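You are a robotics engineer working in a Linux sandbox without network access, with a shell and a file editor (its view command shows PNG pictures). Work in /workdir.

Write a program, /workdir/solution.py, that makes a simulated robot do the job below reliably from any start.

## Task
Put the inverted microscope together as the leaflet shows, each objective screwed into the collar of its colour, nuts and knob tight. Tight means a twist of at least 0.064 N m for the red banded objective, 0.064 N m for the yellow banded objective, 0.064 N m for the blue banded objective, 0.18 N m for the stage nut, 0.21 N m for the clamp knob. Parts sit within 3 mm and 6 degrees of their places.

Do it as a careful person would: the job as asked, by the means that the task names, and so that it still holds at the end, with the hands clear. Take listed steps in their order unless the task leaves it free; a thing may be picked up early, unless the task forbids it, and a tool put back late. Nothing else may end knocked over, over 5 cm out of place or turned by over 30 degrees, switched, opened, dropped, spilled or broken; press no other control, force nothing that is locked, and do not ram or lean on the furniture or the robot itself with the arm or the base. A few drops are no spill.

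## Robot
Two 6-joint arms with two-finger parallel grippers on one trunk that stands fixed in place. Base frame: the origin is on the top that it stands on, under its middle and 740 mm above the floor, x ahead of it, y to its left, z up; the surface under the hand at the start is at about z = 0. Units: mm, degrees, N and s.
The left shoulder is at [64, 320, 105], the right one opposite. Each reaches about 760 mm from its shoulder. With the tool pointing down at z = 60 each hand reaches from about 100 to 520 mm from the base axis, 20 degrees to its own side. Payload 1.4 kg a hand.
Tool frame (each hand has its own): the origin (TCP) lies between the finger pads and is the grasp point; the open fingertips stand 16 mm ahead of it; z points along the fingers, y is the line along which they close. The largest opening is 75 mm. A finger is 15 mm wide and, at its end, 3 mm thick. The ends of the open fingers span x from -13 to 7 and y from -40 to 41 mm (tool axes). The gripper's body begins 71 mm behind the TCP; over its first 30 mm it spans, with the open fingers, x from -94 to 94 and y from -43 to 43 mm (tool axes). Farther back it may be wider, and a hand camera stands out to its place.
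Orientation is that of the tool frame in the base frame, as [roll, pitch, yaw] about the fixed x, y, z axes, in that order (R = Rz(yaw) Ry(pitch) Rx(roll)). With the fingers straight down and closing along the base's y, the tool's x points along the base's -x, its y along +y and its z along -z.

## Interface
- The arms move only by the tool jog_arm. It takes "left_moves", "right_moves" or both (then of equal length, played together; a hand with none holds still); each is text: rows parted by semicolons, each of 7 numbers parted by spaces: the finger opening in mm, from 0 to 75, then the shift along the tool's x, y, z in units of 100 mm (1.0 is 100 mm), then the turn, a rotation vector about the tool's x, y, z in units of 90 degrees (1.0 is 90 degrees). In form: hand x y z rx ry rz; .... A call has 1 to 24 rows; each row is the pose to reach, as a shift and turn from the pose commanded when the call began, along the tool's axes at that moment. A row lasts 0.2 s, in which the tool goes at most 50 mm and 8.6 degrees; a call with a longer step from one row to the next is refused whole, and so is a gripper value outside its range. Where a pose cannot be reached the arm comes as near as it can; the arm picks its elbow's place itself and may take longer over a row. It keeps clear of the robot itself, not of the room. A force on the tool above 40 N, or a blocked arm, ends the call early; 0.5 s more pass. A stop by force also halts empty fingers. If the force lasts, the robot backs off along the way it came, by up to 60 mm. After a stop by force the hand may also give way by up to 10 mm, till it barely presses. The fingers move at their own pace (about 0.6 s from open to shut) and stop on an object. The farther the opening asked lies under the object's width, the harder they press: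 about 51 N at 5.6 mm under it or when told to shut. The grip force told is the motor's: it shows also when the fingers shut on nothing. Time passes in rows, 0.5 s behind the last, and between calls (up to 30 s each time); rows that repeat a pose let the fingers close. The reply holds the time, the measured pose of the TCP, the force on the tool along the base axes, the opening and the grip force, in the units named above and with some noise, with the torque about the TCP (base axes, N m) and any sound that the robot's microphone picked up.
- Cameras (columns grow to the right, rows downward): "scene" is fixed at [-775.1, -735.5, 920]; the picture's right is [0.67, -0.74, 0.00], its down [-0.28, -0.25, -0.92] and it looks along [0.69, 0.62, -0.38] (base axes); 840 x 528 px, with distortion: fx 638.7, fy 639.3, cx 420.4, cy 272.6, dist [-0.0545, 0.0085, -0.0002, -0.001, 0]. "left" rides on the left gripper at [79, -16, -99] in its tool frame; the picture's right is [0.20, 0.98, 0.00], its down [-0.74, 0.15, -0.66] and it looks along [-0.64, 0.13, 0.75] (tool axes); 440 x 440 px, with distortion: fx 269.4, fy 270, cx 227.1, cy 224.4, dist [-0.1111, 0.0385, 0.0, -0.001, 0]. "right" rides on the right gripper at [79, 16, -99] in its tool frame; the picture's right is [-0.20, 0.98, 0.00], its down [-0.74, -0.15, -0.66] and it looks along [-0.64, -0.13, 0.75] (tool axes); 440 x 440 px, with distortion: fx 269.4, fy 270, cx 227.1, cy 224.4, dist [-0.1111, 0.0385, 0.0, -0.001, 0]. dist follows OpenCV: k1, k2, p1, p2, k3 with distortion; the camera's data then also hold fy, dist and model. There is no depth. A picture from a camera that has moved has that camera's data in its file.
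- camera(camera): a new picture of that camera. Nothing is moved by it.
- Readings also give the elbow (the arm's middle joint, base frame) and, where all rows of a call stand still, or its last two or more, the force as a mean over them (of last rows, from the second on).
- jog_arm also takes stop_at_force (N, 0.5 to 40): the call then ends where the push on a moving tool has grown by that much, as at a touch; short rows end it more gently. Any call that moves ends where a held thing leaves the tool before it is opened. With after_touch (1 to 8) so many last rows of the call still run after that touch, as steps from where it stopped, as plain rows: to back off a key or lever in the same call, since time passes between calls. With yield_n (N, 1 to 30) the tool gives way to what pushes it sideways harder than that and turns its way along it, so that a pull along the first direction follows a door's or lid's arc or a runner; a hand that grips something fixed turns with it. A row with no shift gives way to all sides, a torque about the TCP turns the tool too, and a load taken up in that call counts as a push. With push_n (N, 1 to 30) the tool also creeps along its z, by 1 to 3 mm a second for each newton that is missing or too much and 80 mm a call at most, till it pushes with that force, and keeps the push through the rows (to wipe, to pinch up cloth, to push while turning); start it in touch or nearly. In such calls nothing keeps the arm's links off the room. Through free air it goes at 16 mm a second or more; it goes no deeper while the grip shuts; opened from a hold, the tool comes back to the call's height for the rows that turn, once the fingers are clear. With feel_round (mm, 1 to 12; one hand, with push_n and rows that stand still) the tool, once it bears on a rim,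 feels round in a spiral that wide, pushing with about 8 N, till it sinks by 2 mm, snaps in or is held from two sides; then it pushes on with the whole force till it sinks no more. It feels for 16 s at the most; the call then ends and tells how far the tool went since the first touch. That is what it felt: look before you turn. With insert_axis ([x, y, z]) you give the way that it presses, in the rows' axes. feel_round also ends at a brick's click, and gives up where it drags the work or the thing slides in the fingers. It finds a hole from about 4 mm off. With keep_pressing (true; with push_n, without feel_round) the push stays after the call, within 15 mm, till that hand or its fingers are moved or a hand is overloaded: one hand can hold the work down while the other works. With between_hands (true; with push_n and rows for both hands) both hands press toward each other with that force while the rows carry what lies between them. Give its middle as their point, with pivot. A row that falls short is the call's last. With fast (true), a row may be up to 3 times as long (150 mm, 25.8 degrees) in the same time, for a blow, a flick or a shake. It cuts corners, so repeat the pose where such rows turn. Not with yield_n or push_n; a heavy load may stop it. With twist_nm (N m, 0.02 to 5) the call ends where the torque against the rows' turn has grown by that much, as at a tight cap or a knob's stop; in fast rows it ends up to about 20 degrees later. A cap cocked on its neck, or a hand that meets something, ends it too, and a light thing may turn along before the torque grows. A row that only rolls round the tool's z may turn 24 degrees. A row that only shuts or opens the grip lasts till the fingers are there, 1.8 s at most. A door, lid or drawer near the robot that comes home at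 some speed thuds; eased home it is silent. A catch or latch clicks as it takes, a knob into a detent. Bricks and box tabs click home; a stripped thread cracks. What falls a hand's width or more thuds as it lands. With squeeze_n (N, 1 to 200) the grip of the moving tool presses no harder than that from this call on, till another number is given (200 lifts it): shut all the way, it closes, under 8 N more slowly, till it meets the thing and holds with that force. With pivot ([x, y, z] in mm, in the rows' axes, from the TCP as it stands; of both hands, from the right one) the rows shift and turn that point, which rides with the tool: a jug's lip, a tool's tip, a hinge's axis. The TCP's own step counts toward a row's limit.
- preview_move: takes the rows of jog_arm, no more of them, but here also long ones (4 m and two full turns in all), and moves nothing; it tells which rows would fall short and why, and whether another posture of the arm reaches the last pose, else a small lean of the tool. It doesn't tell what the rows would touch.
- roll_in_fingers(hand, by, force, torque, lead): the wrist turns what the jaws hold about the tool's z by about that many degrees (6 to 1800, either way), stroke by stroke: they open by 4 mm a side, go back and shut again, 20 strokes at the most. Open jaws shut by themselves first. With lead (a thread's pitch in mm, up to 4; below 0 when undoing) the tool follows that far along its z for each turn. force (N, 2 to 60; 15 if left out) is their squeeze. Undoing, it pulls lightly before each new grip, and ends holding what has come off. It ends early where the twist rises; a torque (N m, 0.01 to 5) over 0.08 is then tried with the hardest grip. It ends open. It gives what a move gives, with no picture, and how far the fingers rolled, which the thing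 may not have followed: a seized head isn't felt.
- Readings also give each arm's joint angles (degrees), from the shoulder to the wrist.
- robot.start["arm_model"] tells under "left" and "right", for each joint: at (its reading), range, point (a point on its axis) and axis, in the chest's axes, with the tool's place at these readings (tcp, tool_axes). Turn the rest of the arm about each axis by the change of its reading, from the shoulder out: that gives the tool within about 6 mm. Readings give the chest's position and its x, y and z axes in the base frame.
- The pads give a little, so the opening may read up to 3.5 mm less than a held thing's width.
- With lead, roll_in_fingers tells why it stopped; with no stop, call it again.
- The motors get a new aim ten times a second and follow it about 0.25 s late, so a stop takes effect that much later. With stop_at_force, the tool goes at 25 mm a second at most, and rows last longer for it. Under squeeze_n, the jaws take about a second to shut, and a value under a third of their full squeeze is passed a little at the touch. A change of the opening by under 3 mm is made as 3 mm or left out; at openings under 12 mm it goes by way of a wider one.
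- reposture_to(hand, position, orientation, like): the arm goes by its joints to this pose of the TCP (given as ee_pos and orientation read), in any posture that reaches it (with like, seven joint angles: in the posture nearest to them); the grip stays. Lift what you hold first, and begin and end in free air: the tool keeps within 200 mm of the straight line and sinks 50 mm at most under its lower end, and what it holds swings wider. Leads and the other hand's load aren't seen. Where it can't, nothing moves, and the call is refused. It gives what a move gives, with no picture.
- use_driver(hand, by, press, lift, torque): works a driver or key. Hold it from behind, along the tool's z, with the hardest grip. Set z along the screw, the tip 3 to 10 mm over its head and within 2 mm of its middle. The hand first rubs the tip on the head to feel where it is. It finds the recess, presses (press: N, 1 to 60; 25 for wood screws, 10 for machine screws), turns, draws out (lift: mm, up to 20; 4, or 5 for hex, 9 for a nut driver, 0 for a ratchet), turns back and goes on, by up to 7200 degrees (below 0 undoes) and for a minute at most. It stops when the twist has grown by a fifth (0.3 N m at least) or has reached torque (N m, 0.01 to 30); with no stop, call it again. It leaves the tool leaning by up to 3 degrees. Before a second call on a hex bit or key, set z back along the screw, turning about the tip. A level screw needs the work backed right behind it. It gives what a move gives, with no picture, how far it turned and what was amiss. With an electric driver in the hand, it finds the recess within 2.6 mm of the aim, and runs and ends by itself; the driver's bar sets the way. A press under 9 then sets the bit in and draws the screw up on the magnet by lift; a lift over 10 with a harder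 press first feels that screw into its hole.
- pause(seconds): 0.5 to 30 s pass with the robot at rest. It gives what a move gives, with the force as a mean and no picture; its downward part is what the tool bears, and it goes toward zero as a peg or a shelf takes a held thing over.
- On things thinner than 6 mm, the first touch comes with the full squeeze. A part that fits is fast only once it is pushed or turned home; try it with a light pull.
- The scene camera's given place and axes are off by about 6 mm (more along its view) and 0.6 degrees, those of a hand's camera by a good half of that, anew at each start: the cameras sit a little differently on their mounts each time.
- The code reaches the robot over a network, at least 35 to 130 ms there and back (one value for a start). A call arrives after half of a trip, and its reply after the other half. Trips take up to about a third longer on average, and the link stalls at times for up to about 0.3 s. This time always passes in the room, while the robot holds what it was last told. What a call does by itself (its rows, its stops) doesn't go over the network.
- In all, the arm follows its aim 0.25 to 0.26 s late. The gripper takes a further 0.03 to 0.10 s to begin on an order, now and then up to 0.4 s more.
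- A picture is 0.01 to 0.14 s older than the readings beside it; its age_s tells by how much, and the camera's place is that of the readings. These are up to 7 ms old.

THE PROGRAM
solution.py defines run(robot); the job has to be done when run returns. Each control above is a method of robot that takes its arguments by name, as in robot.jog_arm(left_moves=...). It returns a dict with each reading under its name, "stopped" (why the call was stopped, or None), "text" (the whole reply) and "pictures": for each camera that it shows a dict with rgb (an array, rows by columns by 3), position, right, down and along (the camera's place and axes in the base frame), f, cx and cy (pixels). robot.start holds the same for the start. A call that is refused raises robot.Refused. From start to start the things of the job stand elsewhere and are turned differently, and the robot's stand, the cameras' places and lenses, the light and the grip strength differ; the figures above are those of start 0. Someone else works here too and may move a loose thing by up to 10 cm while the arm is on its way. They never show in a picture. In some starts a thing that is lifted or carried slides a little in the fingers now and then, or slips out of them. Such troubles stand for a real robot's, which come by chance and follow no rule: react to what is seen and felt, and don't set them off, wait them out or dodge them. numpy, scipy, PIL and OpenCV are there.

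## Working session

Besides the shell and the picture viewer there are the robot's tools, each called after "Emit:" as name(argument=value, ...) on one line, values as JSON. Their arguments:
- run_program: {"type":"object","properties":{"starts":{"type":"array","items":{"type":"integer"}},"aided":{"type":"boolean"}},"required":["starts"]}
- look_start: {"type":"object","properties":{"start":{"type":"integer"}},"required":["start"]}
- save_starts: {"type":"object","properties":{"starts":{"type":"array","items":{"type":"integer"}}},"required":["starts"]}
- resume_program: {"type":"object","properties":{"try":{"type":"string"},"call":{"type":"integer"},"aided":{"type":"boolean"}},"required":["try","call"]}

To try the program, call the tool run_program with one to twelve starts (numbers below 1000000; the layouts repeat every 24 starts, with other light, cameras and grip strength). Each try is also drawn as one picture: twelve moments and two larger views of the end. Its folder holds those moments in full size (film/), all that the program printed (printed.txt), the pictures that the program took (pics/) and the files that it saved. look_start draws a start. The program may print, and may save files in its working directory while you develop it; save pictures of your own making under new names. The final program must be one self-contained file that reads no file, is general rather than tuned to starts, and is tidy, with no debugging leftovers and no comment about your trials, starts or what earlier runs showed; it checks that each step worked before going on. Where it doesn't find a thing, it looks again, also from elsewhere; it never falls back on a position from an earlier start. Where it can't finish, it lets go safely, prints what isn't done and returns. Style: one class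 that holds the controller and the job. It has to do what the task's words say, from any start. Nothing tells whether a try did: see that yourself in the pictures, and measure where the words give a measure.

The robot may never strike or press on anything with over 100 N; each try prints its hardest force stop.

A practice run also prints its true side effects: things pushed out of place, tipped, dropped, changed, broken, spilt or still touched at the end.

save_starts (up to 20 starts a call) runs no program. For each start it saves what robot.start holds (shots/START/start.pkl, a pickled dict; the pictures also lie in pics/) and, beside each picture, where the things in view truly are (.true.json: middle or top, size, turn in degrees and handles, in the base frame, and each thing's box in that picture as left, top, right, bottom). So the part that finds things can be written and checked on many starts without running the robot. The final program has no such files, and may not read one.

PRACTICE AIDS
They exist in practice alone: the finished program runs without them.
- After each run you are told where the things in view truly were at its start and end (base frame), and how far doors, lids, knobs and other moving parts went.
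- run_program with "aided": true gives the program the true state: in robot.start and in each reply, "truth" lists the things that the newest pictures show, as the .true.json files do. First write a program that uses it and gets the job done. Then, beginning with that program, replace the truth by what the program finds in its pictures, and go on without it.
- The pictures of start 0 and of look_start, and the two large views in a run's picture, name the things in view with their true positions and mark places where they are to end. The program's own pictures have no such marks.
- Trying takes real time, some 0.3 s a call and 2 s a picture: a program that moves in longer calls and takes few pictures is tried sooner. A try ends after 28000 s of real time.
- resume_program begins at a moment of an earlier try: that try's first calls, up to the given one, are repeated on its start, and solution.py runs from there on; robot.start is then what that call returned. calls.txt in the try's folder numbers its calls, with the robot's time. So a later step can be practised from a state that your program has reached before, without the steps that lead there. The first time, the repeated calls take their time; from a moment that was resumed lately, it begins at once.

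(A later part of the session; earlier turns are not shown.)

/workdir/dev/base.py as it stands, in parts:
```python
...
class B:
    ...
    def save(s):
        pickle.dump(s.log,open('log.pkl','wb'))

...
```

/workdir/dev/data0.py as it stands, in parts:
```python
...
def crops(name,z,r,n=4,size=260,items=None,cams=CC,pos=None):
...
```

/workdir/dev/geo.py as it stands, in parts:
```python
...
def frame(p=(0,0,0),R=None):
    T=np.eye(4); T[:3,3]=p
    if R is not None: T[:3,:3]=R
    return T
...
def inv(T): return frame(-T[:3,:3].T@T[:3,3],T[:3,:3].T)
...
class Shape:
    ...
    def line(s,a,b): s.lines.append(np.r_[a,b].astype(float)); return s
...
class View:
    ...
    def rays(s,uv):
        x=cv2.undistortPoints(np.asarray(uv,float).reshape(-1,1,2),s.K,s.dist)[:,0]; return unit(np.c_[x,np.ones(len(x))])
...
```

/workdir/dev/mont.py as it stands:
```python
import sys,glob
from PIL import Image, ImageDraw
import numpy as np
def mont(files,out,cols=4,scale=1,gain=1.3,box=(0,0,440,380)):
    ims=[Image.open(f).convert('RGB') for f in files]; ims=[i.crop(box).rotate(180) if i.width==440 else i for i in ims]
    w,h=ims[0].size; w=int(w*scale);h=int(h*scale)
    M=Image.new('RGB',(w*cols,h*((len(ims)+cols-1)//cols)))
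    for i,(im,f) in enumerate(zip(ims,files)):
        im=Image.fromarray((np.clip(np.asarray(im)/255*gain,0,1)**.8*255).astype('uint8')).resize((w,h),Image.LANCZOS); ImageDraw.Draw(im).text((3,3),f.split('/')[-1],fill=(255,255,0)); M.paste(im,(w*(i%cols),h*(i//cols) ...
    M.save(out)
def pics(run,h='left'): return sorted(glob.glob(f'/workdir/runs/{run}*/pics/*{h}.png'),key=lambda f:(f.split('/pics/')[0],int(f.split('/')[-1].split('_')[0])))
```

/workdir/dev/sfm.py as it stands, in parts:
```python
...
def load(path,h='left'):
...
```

View /workdir/v/a.png

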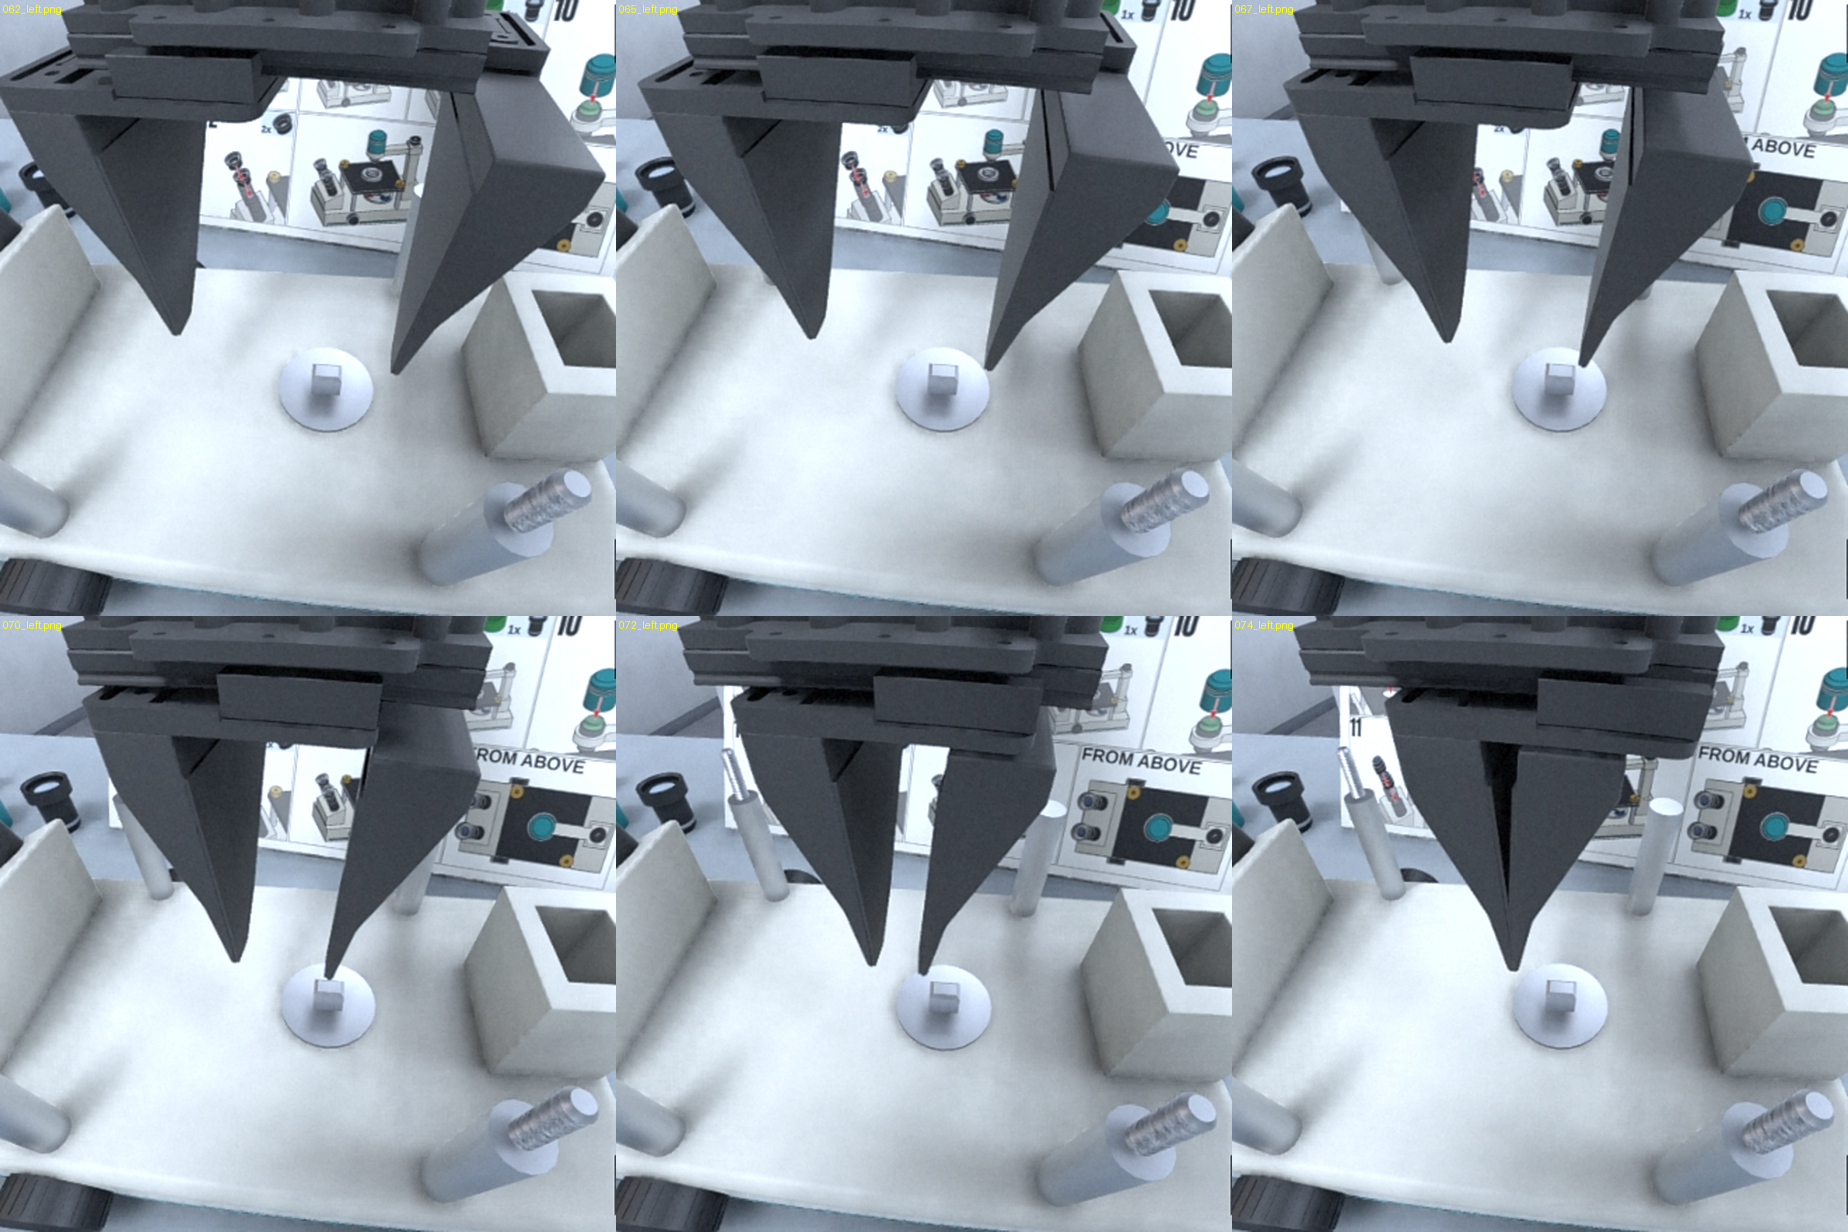

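```bash
cd /workdir; cat > dev/t1.py <<'E'
import sys; sys.path.insert(0,'dev')
from mont import *
import cv2
f=pics('005')[-8:]
def grid(fn,box,s):
    im=np.asarray(Image.open(fn).convert('RGB')); im=(np.clip(im/255*2.6,0,1)**.9*255).astype('uint8')
    x0,y0,x1,y1=box
    im=cv2.resize(im[y0:y1,x0:x1],None,fx=s,fy=s,interpolation=cv2.INTER_CUBIC)
    for x in range((x0//20+1)*20,x1,20):
        X=int((x-x0+.5)*s); cv2.line(im,(X,0),(X,8),(255,0,0)); cv2.putText(im,str(x),(X-10,20),0,.4,(255,0,0))
        for y in range((y0//20+1)*20,y1,20): cv2.circle(im,(X,int((y-y0+.5)*s)),1,(255,0,0),-1)
    for y in range((y0//20+1)*20,y1,20): cv2.putText(im,str(y),(0,int((y-y0+.5)*s)+4),0,.4,(255,0,0))
    return im
Image.fromarray(grid(f[0],(0,160,440,440),4)).save('v/a.png')
Image.fromarray(grid(f[3],(0,160,440,440),4)).save('v/b.png')
E
python dev/t1.py
```

```text
(no output)
```

View /workdir/v/a.png

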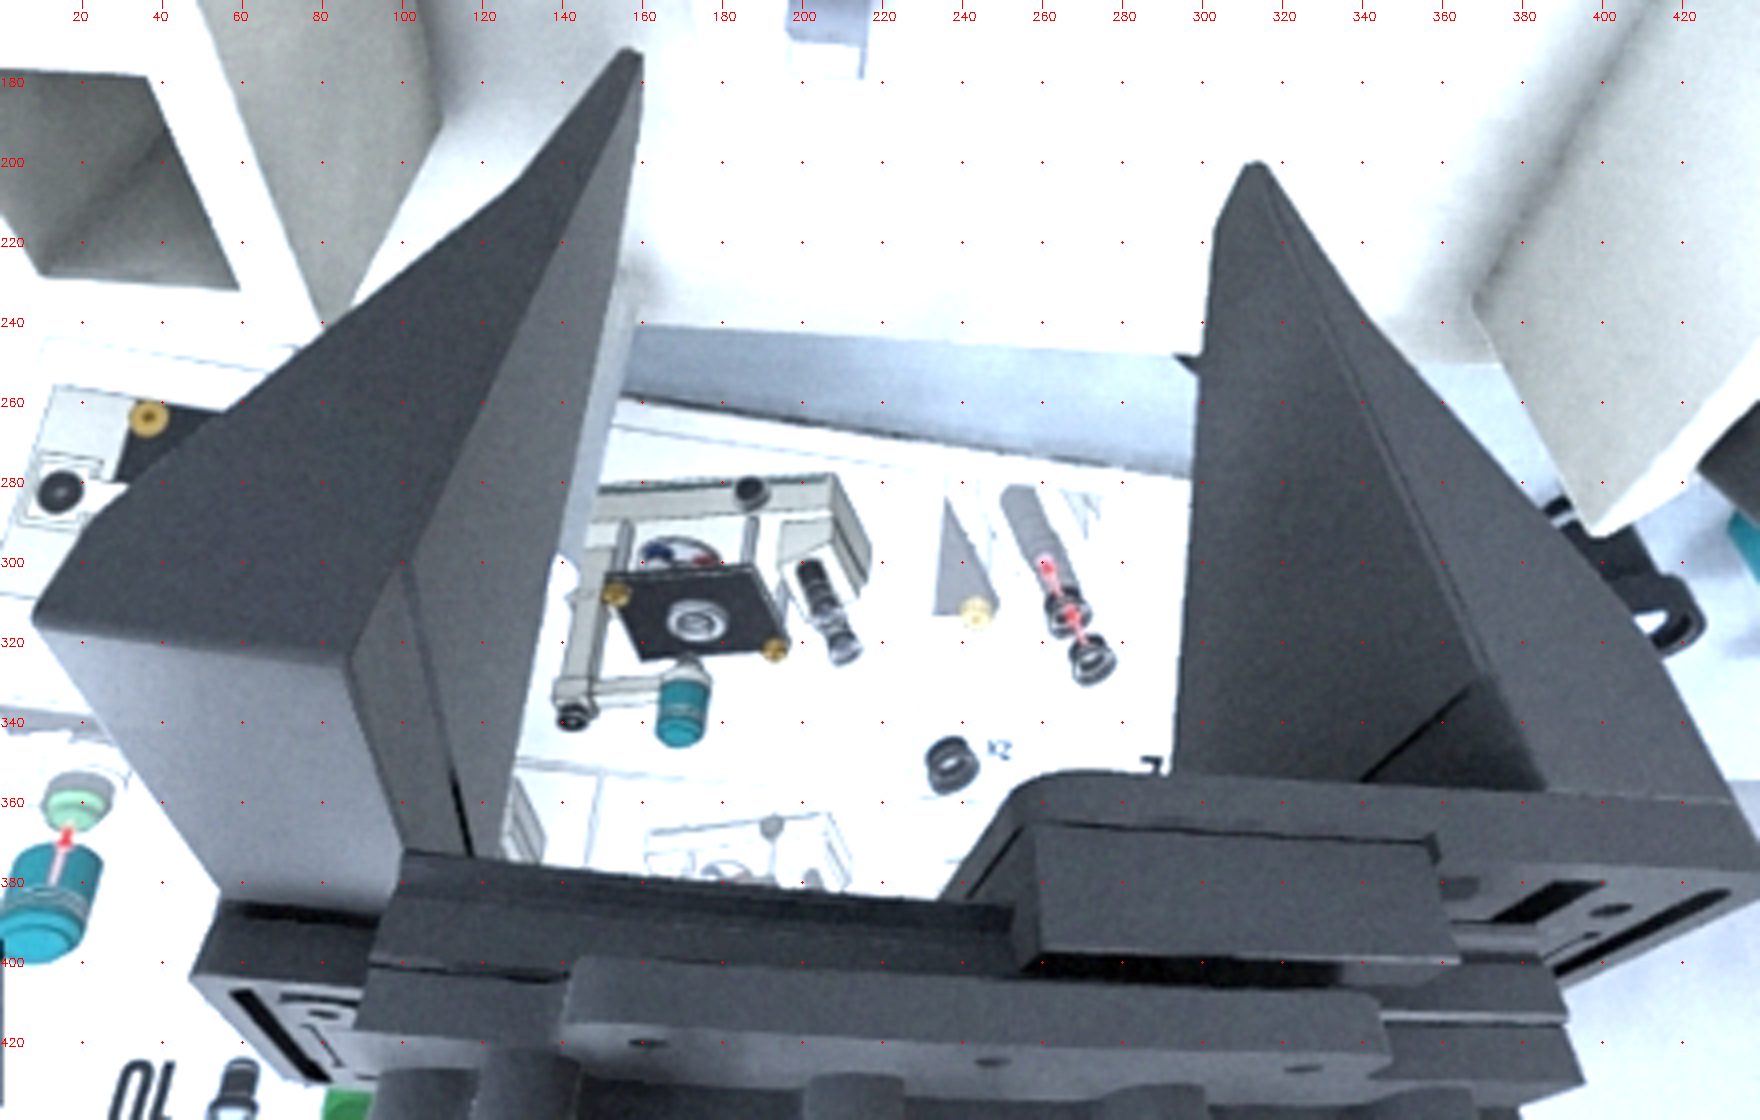

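View /workdir/v/b.png

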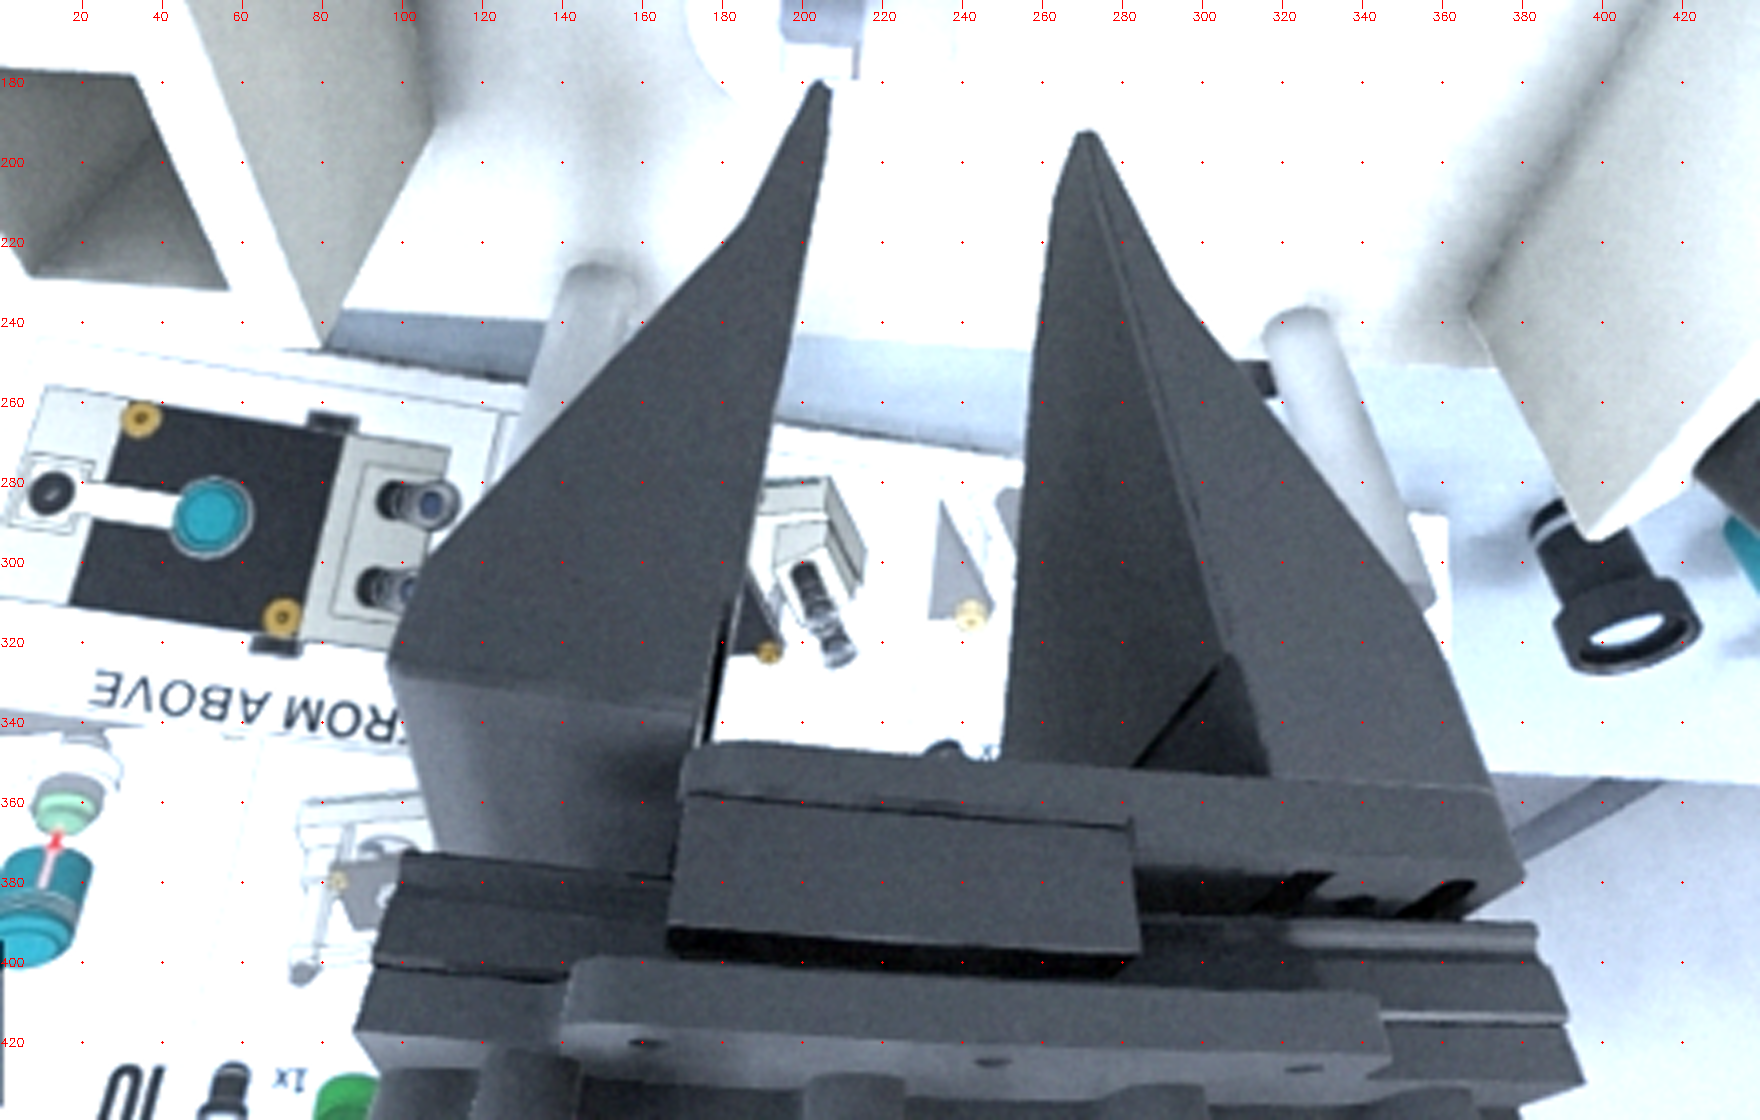

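```bash
cd /workdir; cat > dev/t1.py <<'E'
import sys; sys.path.insert(0,'dev')
from sfm import *
from geo import *
np.set_printoptions(precision=2)
l,V=load('runs/005_start0/log.pkl'); V=V[-8:]
print([v['gap'] for v in V])
s=l[0][2]; v=load('runs/005_start0/log.pkl')[1][0]
M=inv(frame(v['pt'],v['Rt']))@frame(v['pc'],v['Rc']); print(M.round(4).tolist())
w=View(v['rgb'],v['K'],v['dist'])
pts=dict(Atipo=((154.5,171.5),(203,179.8),-1),Atipi=((160,173.5),(207,182),-1),Aknee=((127.5,206.5),(185.5,215),-1),Ak2=((22,289),(106,300),-1),Abase=((7.5,313),(96,324),-1),Abi=((86,323),(173,337),-1),Aback=((55,383),(109,373),-1),
Btip=((314,199.5),(271.5,192),1),Bknee=((341,239),(294,233),1),Bk2=((404,309),(357,315),1),Bbase=((432,360),(372,358),1),Bpad=((367,329),(308,322),1),Bfar=((303.5,217),(263.5,209),1),Bblock=((364,399.5),(285,397.5),1),Bblock2=((260,396.5),(166,390),1),Bplate=((440,378),(380.5,378),1))
for off in ((0,0,0),(-4.4,-3.7,4.3)):
  print(off)
  for k,(a,b,sg) in pts.items():
    d=w.rays([a,b])@M[:3,:3].T; o=[M[:3,3]+off-sg*Y*V[i]['gap']/2 for i in (0,3)]
    t=np.linalg.lstsq(np.c_[d[0],-d[1]],o[1]-o[0],rcond=None)[0]
    print(k,o[0]+t[0]*d[0],np.linalg.norm(o[0]+t[0]*d[0]-o[1]-t[1]*d[1]).round(2))
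E
python dev/t1.py
```

```text
[74.9, 60.2, 45.1, 30.1, 15.0, 0.0, 30.1, 74.9]
[[0.2024, -0.7387, -0.6429, 79.3588], [0.9794, 0.152, 0.1335, -15.9122], [-0.0009, -0.6567, 0.7542, -99.3896], [0.0, 0.0, 0.0, 1.0]]
(0, 0, 0)
Atipo [12.36  1.68  8.05] 0.04
Atipi [10.13  3.79 10.69] 0.24
Aknee [ 11.22  -3.31 -18.05] 0.22
Ak2 [ 12.05 -20.37 -59.57] 0.22
Abase [ 10.25 -21.19 -65.82] 0.21
Abi [ 11.32  -1.01 -66.19] 0.84
Aback [-50.68 -24.37 -63.69] 6.16
Btip [11.76  5.15  9.14] 0.15
Bknee [  9.54  12.78 -15.37] 0.61
Bk2 [  4.43  33.32 -45.61] 3.89
Bbase [  9.3   28.18 -67.62] 0.29
Bpad [  5.27  11.41 -55.99] 0.76
Bfar [-0.71  4.77 10.13] 0.62
Bblock [  9.49  -1.77 -79.42] 0.02
Bblock2 [ 10.52 -31.   -79.74] 0.07
Bplate [  5.64  31.73 -71.63] 0.66
(-4.4, -3.7, 4.3)
Atipo [ 7.96 -2.02 12.35] 0.04
Atipi [ 5.73  0.09 14.99] 0.24
Aknee [  6.82  -7.01 -13.75] 0.22
Ak2 [  7.65 -24.07 -55.27] 0.22
Abase [  5.85 -24.89 -61.52] 0.21
Abi [  6.92  -4.71 -61.89] 0.84
Aback [-55.08 -28.07 -59.39] 6.16
Btip [ 7.36  1.45 13.44] 0.15
Bknee [  5.14   9.08 -11.07] 0.61
Bk2 [  0.03  29.62 -41.31] 3.89
Bbase [  4.9   24.48 -63.32] 0.29
Bpad [  0.87   7.71 -51.69] 0.76
Bfar [-5.11  1.07 14.43] 0.62
Bblock [  5.09  -5.47 -75.12] 0.02
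Bblock2 [  6.12 -34.7  -75.44] 0.07
Bplate [  1.24  28.03 -67.33] 0.66
```

```bash
cd /workdir; cat > dev/t2.py <<'E'
from data0 import *
ims=[]
for nm,z,r in [('red',16,24),('blue',22,30),('eye',27,35),('cup',10,27),('cond',24,35),('lamp',25,40),('ring',9,38),('knob',7,28),('nut',7,20),('filt',7,24),('dish',7,26),('pillar',160,34),('nose',10,52),('arm',10,90),('plate',5,115),('yellow',20,28)]: ims+=crops(nm,z,r,3,size=230)
save('v/a.png',ims,6)
E
python dev/t2.py
```

```text
(no output)
```

View /workdir/v/a.png

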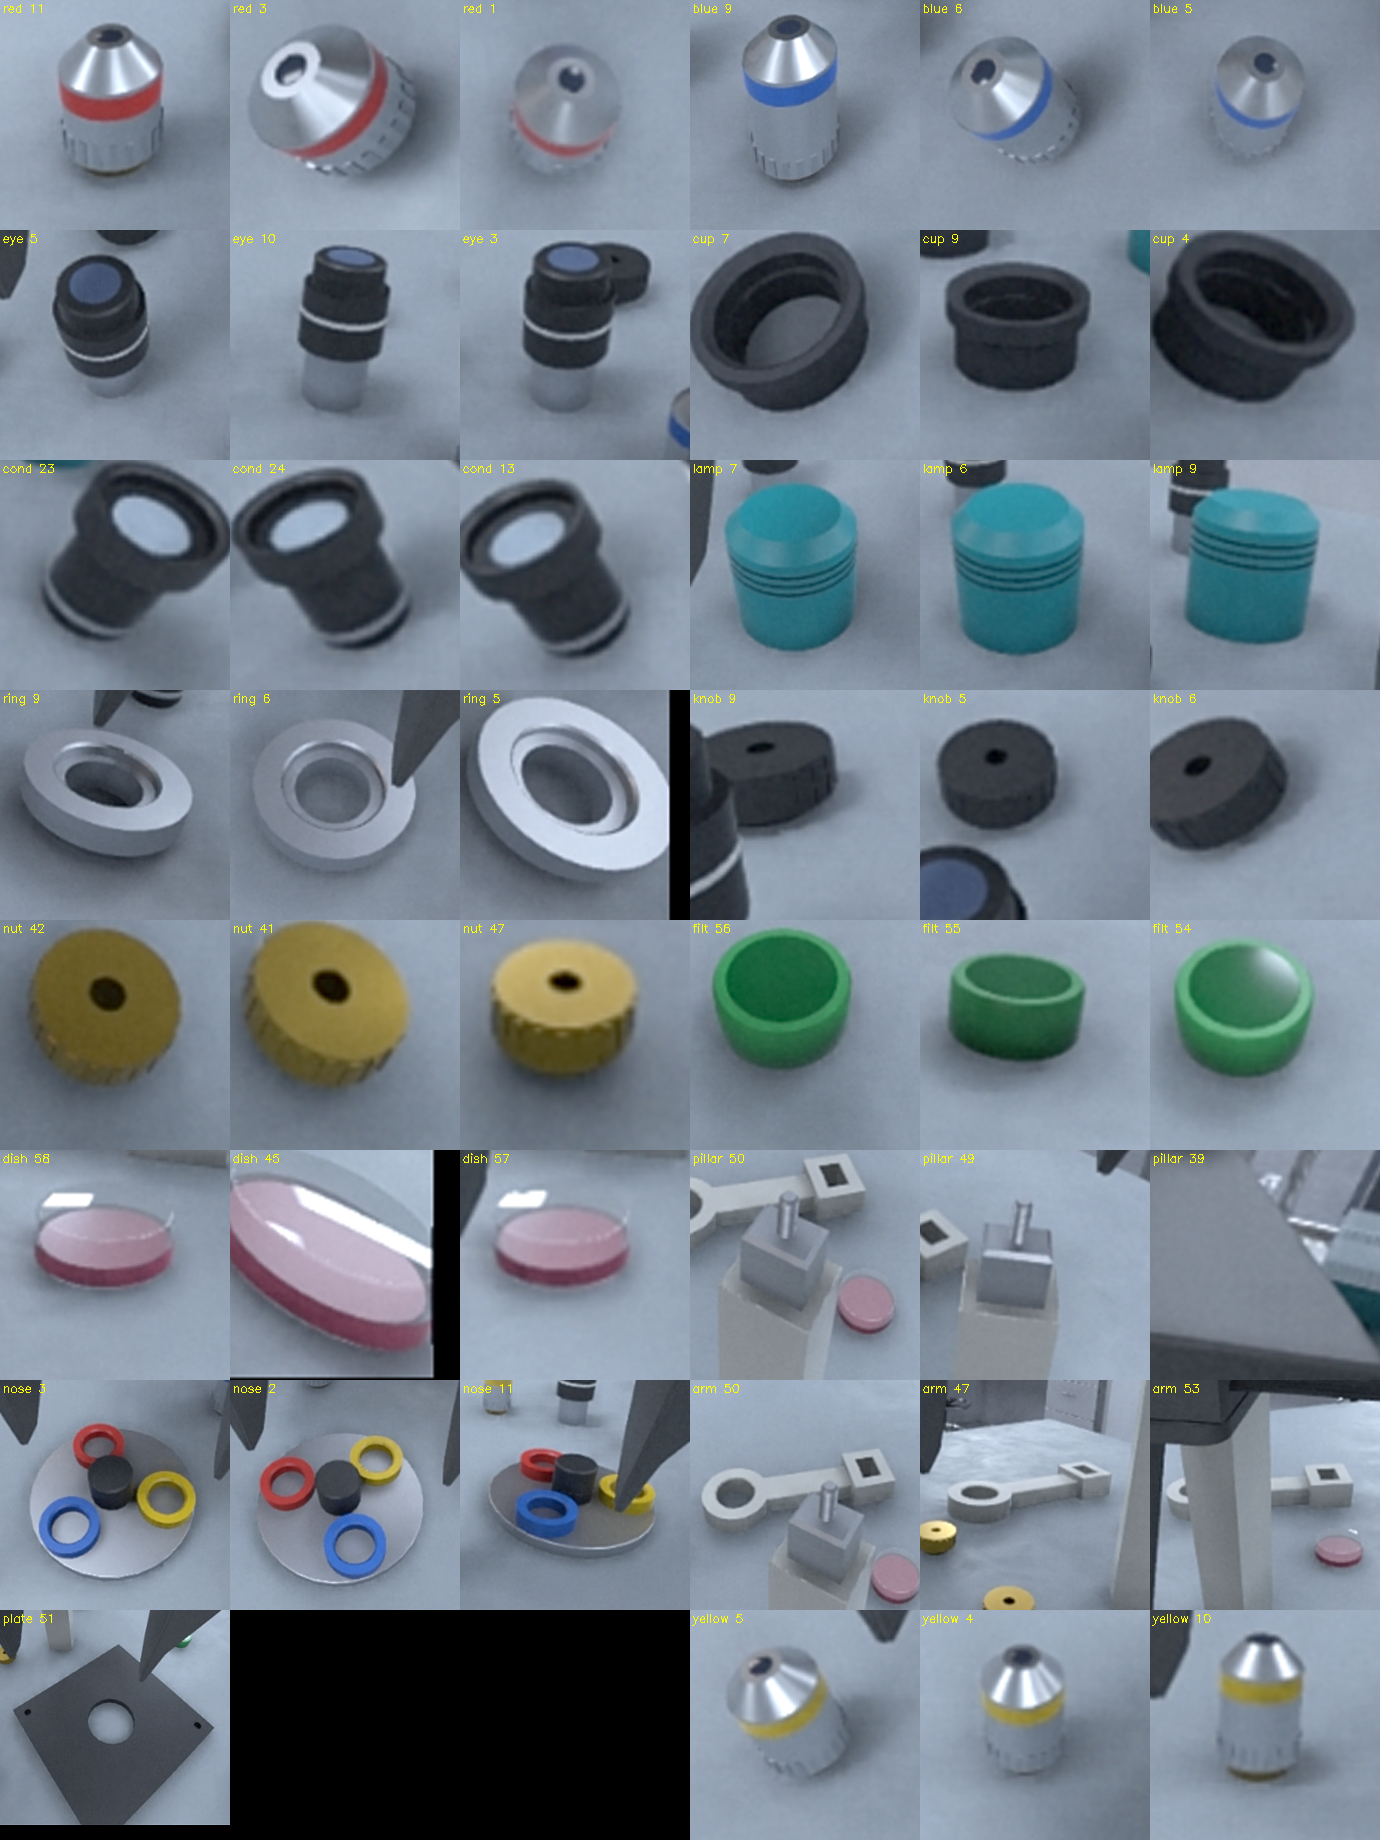

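```bash
cd /workdir; ls shots/0 shots/0/pics; cat shots/0/pics/000_scene.true.json | head -c 1500; echo; python - <<'E'
import json,glob,pickle,numpy as np
for s in range(20):
    D={}
    for f in glob.glob(f'shots/{s}/pics/*.true.json'):
        j=json.load(open(f)); j=j if isinstance(j,list) else j.get('things',j)
        for t in j: D[(t['name'],tuple(t.get('centre',t.get('middle',[0]))))]=t
    st=pickle.load(open(f'shots/{s}/start.pkl','rb'))
    print(s,len(D),[ (k[1],t.get('yaw',t.get('turn')),t.get('size')) for k,t in D.items() if 'leaf' in k[0] or 'stand' in k[0]],st['left_ee_pos'],st['right_ee_pos'])
print({k[0] for k in D})
E
```

```text
shots/0:
pics
start.pkl

shots/0/pics:
000_left.json
000_left.png
000_left.true.json
000_right.json
000_right.png
000_right.true.json
000_scene.json
000_scene.png
000_scene.true.json
{"time_s": 0.0, "things": [{"name": "microscope stand", "centre": [330.0, 290.0, 66.0], "size": [298.0, 178.0, 132.0], "yaw": -82.0, "tilt": 0, "foot_top_z": [0.0, 132.0], "box": [347, 319, 468, 405]}, {"name": "nosepiece", "centre": [195.0, 531.0, 13.0], "size": [86.0, 86.0, 25.0], "yaw": -90.0, "tilt": 0, "foot_top_z": [0.0, 25.0], "box": [296, 356, 305, 373]}, {"name": "stage plate", "centre": [195.0, 22.0, 5.0], "size": [160.0, 150.0, 10.0], "yaw": -100.0, "tilt": 0, "foot_top_z": [0.0, 10.0], "box": [405, 410, 498, 471]}, {"name": "dish ring", "centre": [379.0, 525.0, 9.0], "size": [58.0, 58.0, 17.0], "yaw": -89.0, "tilt": 0, "foot_top_z": [0.0, 17.0]}, {"name": "culture dish", "centre": [370.0, -114.0, 7.0], "size": [35.0, 35.0, 13.0], "yaw": -116.0, "tilt": 0, "foot_top_z": [0.0, 13.0], "box": [533, 422, 549, 434]}, {"name": "lamp pillar", "centre": [320.0, -25.0, 91.0], "size": [26.0, 32.0, 181.0], "yaw": -54.0, "tilt": 0, "foot_top_z":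 [0.0, 181.0], "box": [493, 359, 508, 429]}, {"name": "lamp arm", "centre": [468.0, -80.0, 11.0], "size": [156.0, 52.0, 22.0], "yaw": -101.0, "tilt": 0, "foot_top_z": [0.0, 22.0], "box": [525, 387, 557, 413]}, {"name": "condenser", "centre": [492.0, 531.0, 24.0], "size": [40.0, 40.0, 48.0], "yaw": -72.0, "tilt": 0, "foot_top_z": [0.0, 48.0], "box": [379, 313, 392, 329]}, {"name": "light filter", "centre": [197.0, -142.0, 7.0], "size": [32.0, 32.0, 14.0], "yaw": -65.0, "tilt": 0, "foot_top_z": [0.0, 14.0], "box": [502, 461, 518, 475]}, {
0 16 [((330.0, 290.0, 66.0), -82.0, [298.0, 178.0, 132.0])] [70.2, 570.7, 131.1] [397.7, -297.9, 129.6]
1 16 [((336.0, 305.0, 66.0), -79.0, [298.0, 178.0, 132.0])] [87.4, 642.4, 132.0] [399.1, -297.4, 131.0]
2 16 [((308.0, 295.0, 66.0), -74.0, [298.0, 178.0, 132.0])] [399.4, 297.1, 121.9] [399.3, -297.7, 130.9]
3 16 [((297.0, 296.0, 66.0), -102.0, [298.0, 178.0, 132.0])] [398.6, 296.9, 124.9] [399.4, -297.9, 130.6]
4 16 [((240.0, 286.0, 66.0), -91.0, [298.0, 178.0, 132.0])] [144.1, 557.8, 129.9] [399.0, -297.7, 131.0]
5 16 [((289.0, 298.0, 66.0), -89.0, [298.0, 178.0, 132.0])] [396.1, 297.2, 131.1] [399.7, -297.4, 130.9]
6 16 [((251.0, 290.0, 66.0), -94.0, [298.0, 178.0, 132.0])] [398.5, 297.5, 129.5] [399.2, -298.0, 130.9]
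7 16 [((252.0, 293.0, 66.0), -83.0, [298.0, 178.0, 132.0])] [399.3, 297.2, 120.4] [399.2, -297.7, 131.2]
8 16 [((297.0, 300.0, 66.0), -113.0, [298.0, 178.0, 132.0])] [70.7, 570.5, 131.6] [399.0, -297.5, 130.8]
9 16 [((265.0, 272.0, 66.0), -95.0, [298.0, 178.0, 132.0])] [70.0, 570.6, 142.0] [398.7, -297.8, 131.0]
10 16 [((328.0, 309.0, 66.0), -81.0, [298.0, 178.0, 132.0])] [396.7, 297.4, 131.9] [399.6, -297.1, 130.7]
11 16 [((245.0, 291.0, 66.0), -88.0, [298.0, 178.0, 132.0])] [87.0, 642.7, 132.1] [399.4, -297.8, 130.8]
12 16 [((282.0, 298.0, 66.0), -81.0, [298.0, 178.0, 132.0])] [399.9, 297.5, 116.7] [398.6, -297.1, 131.2]
13 16 [((327.0, 278.0, 66.0), -89.0, [298.0, 178.0, 132.0])] [388.5, 219.5, 135.9] [397.3, -297.4, 131.3]
14 16 [((307.0, 280.0, 66.0), -88.0, [298.0, 178.0, 132.0])] [86.4, 642.6, 130.0] [398.5, -297.1, 130.9]
15 16 [((341.0, 306.0, 66.0), -86.0, [298.0, 178.0, 132.0])] [86.5, 642.3, 132.5] [399.1, -297.5, 130.9]
16 16 [((302.0, 311.0, 66.0), -90.0, [298.0, 178.0, 132.0])] [157.9, 538.0, 136.3] [398.9, -298.0, 130.8]
17 16 [((249.0, 286.0, 66.0), -85.0, [298.0, 178.0, 132.0])] [187.5, 626.8, 119.4] [399.1, -297.3, 130.8]
18 16 [((321.0, 273.0, 66.0), -87.0, [298.0, 178.0, 132.0])] [399.0, 298.7, 121.5] [399.2, -297.7, 130.7]
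19 16 [((314.0, 278.0, 66.0), -85.0, [298.0, 178.0, 132.0])] [86.6, 642.4, 132.4] [398.0, -297.5, 130.9]
{'light filter', 'lamp housing', 'lamp pillar', 'microscope stand', 'eyepiece', 'condenser', 'culture dish', 'stage plate', 'dish ring', 'eyecup', 'lamp arm', 'yellow banded objective', 'red banded objective', 'nosepiece'}
```

```bash
cd /workdir; cat > dev/t1.py <<'E'
import sys; sys.path.insert(0,'dev')
from mont import *
mont([f'shots/{s}/pics/000_scene.png' for s in (2,4,7,8,13,17)],'v/a.png',cols=2,scale=2,gain=1.3,box=(220,150,680,500))
mont([f'shots/{s}/pics/000_left.png' for s in range(20)],'v/b.png',cols=5,scale=.85,gain=1.1,box=(0,0,440,440))
E
python dev/t1.py
```

```text
(no output)
```

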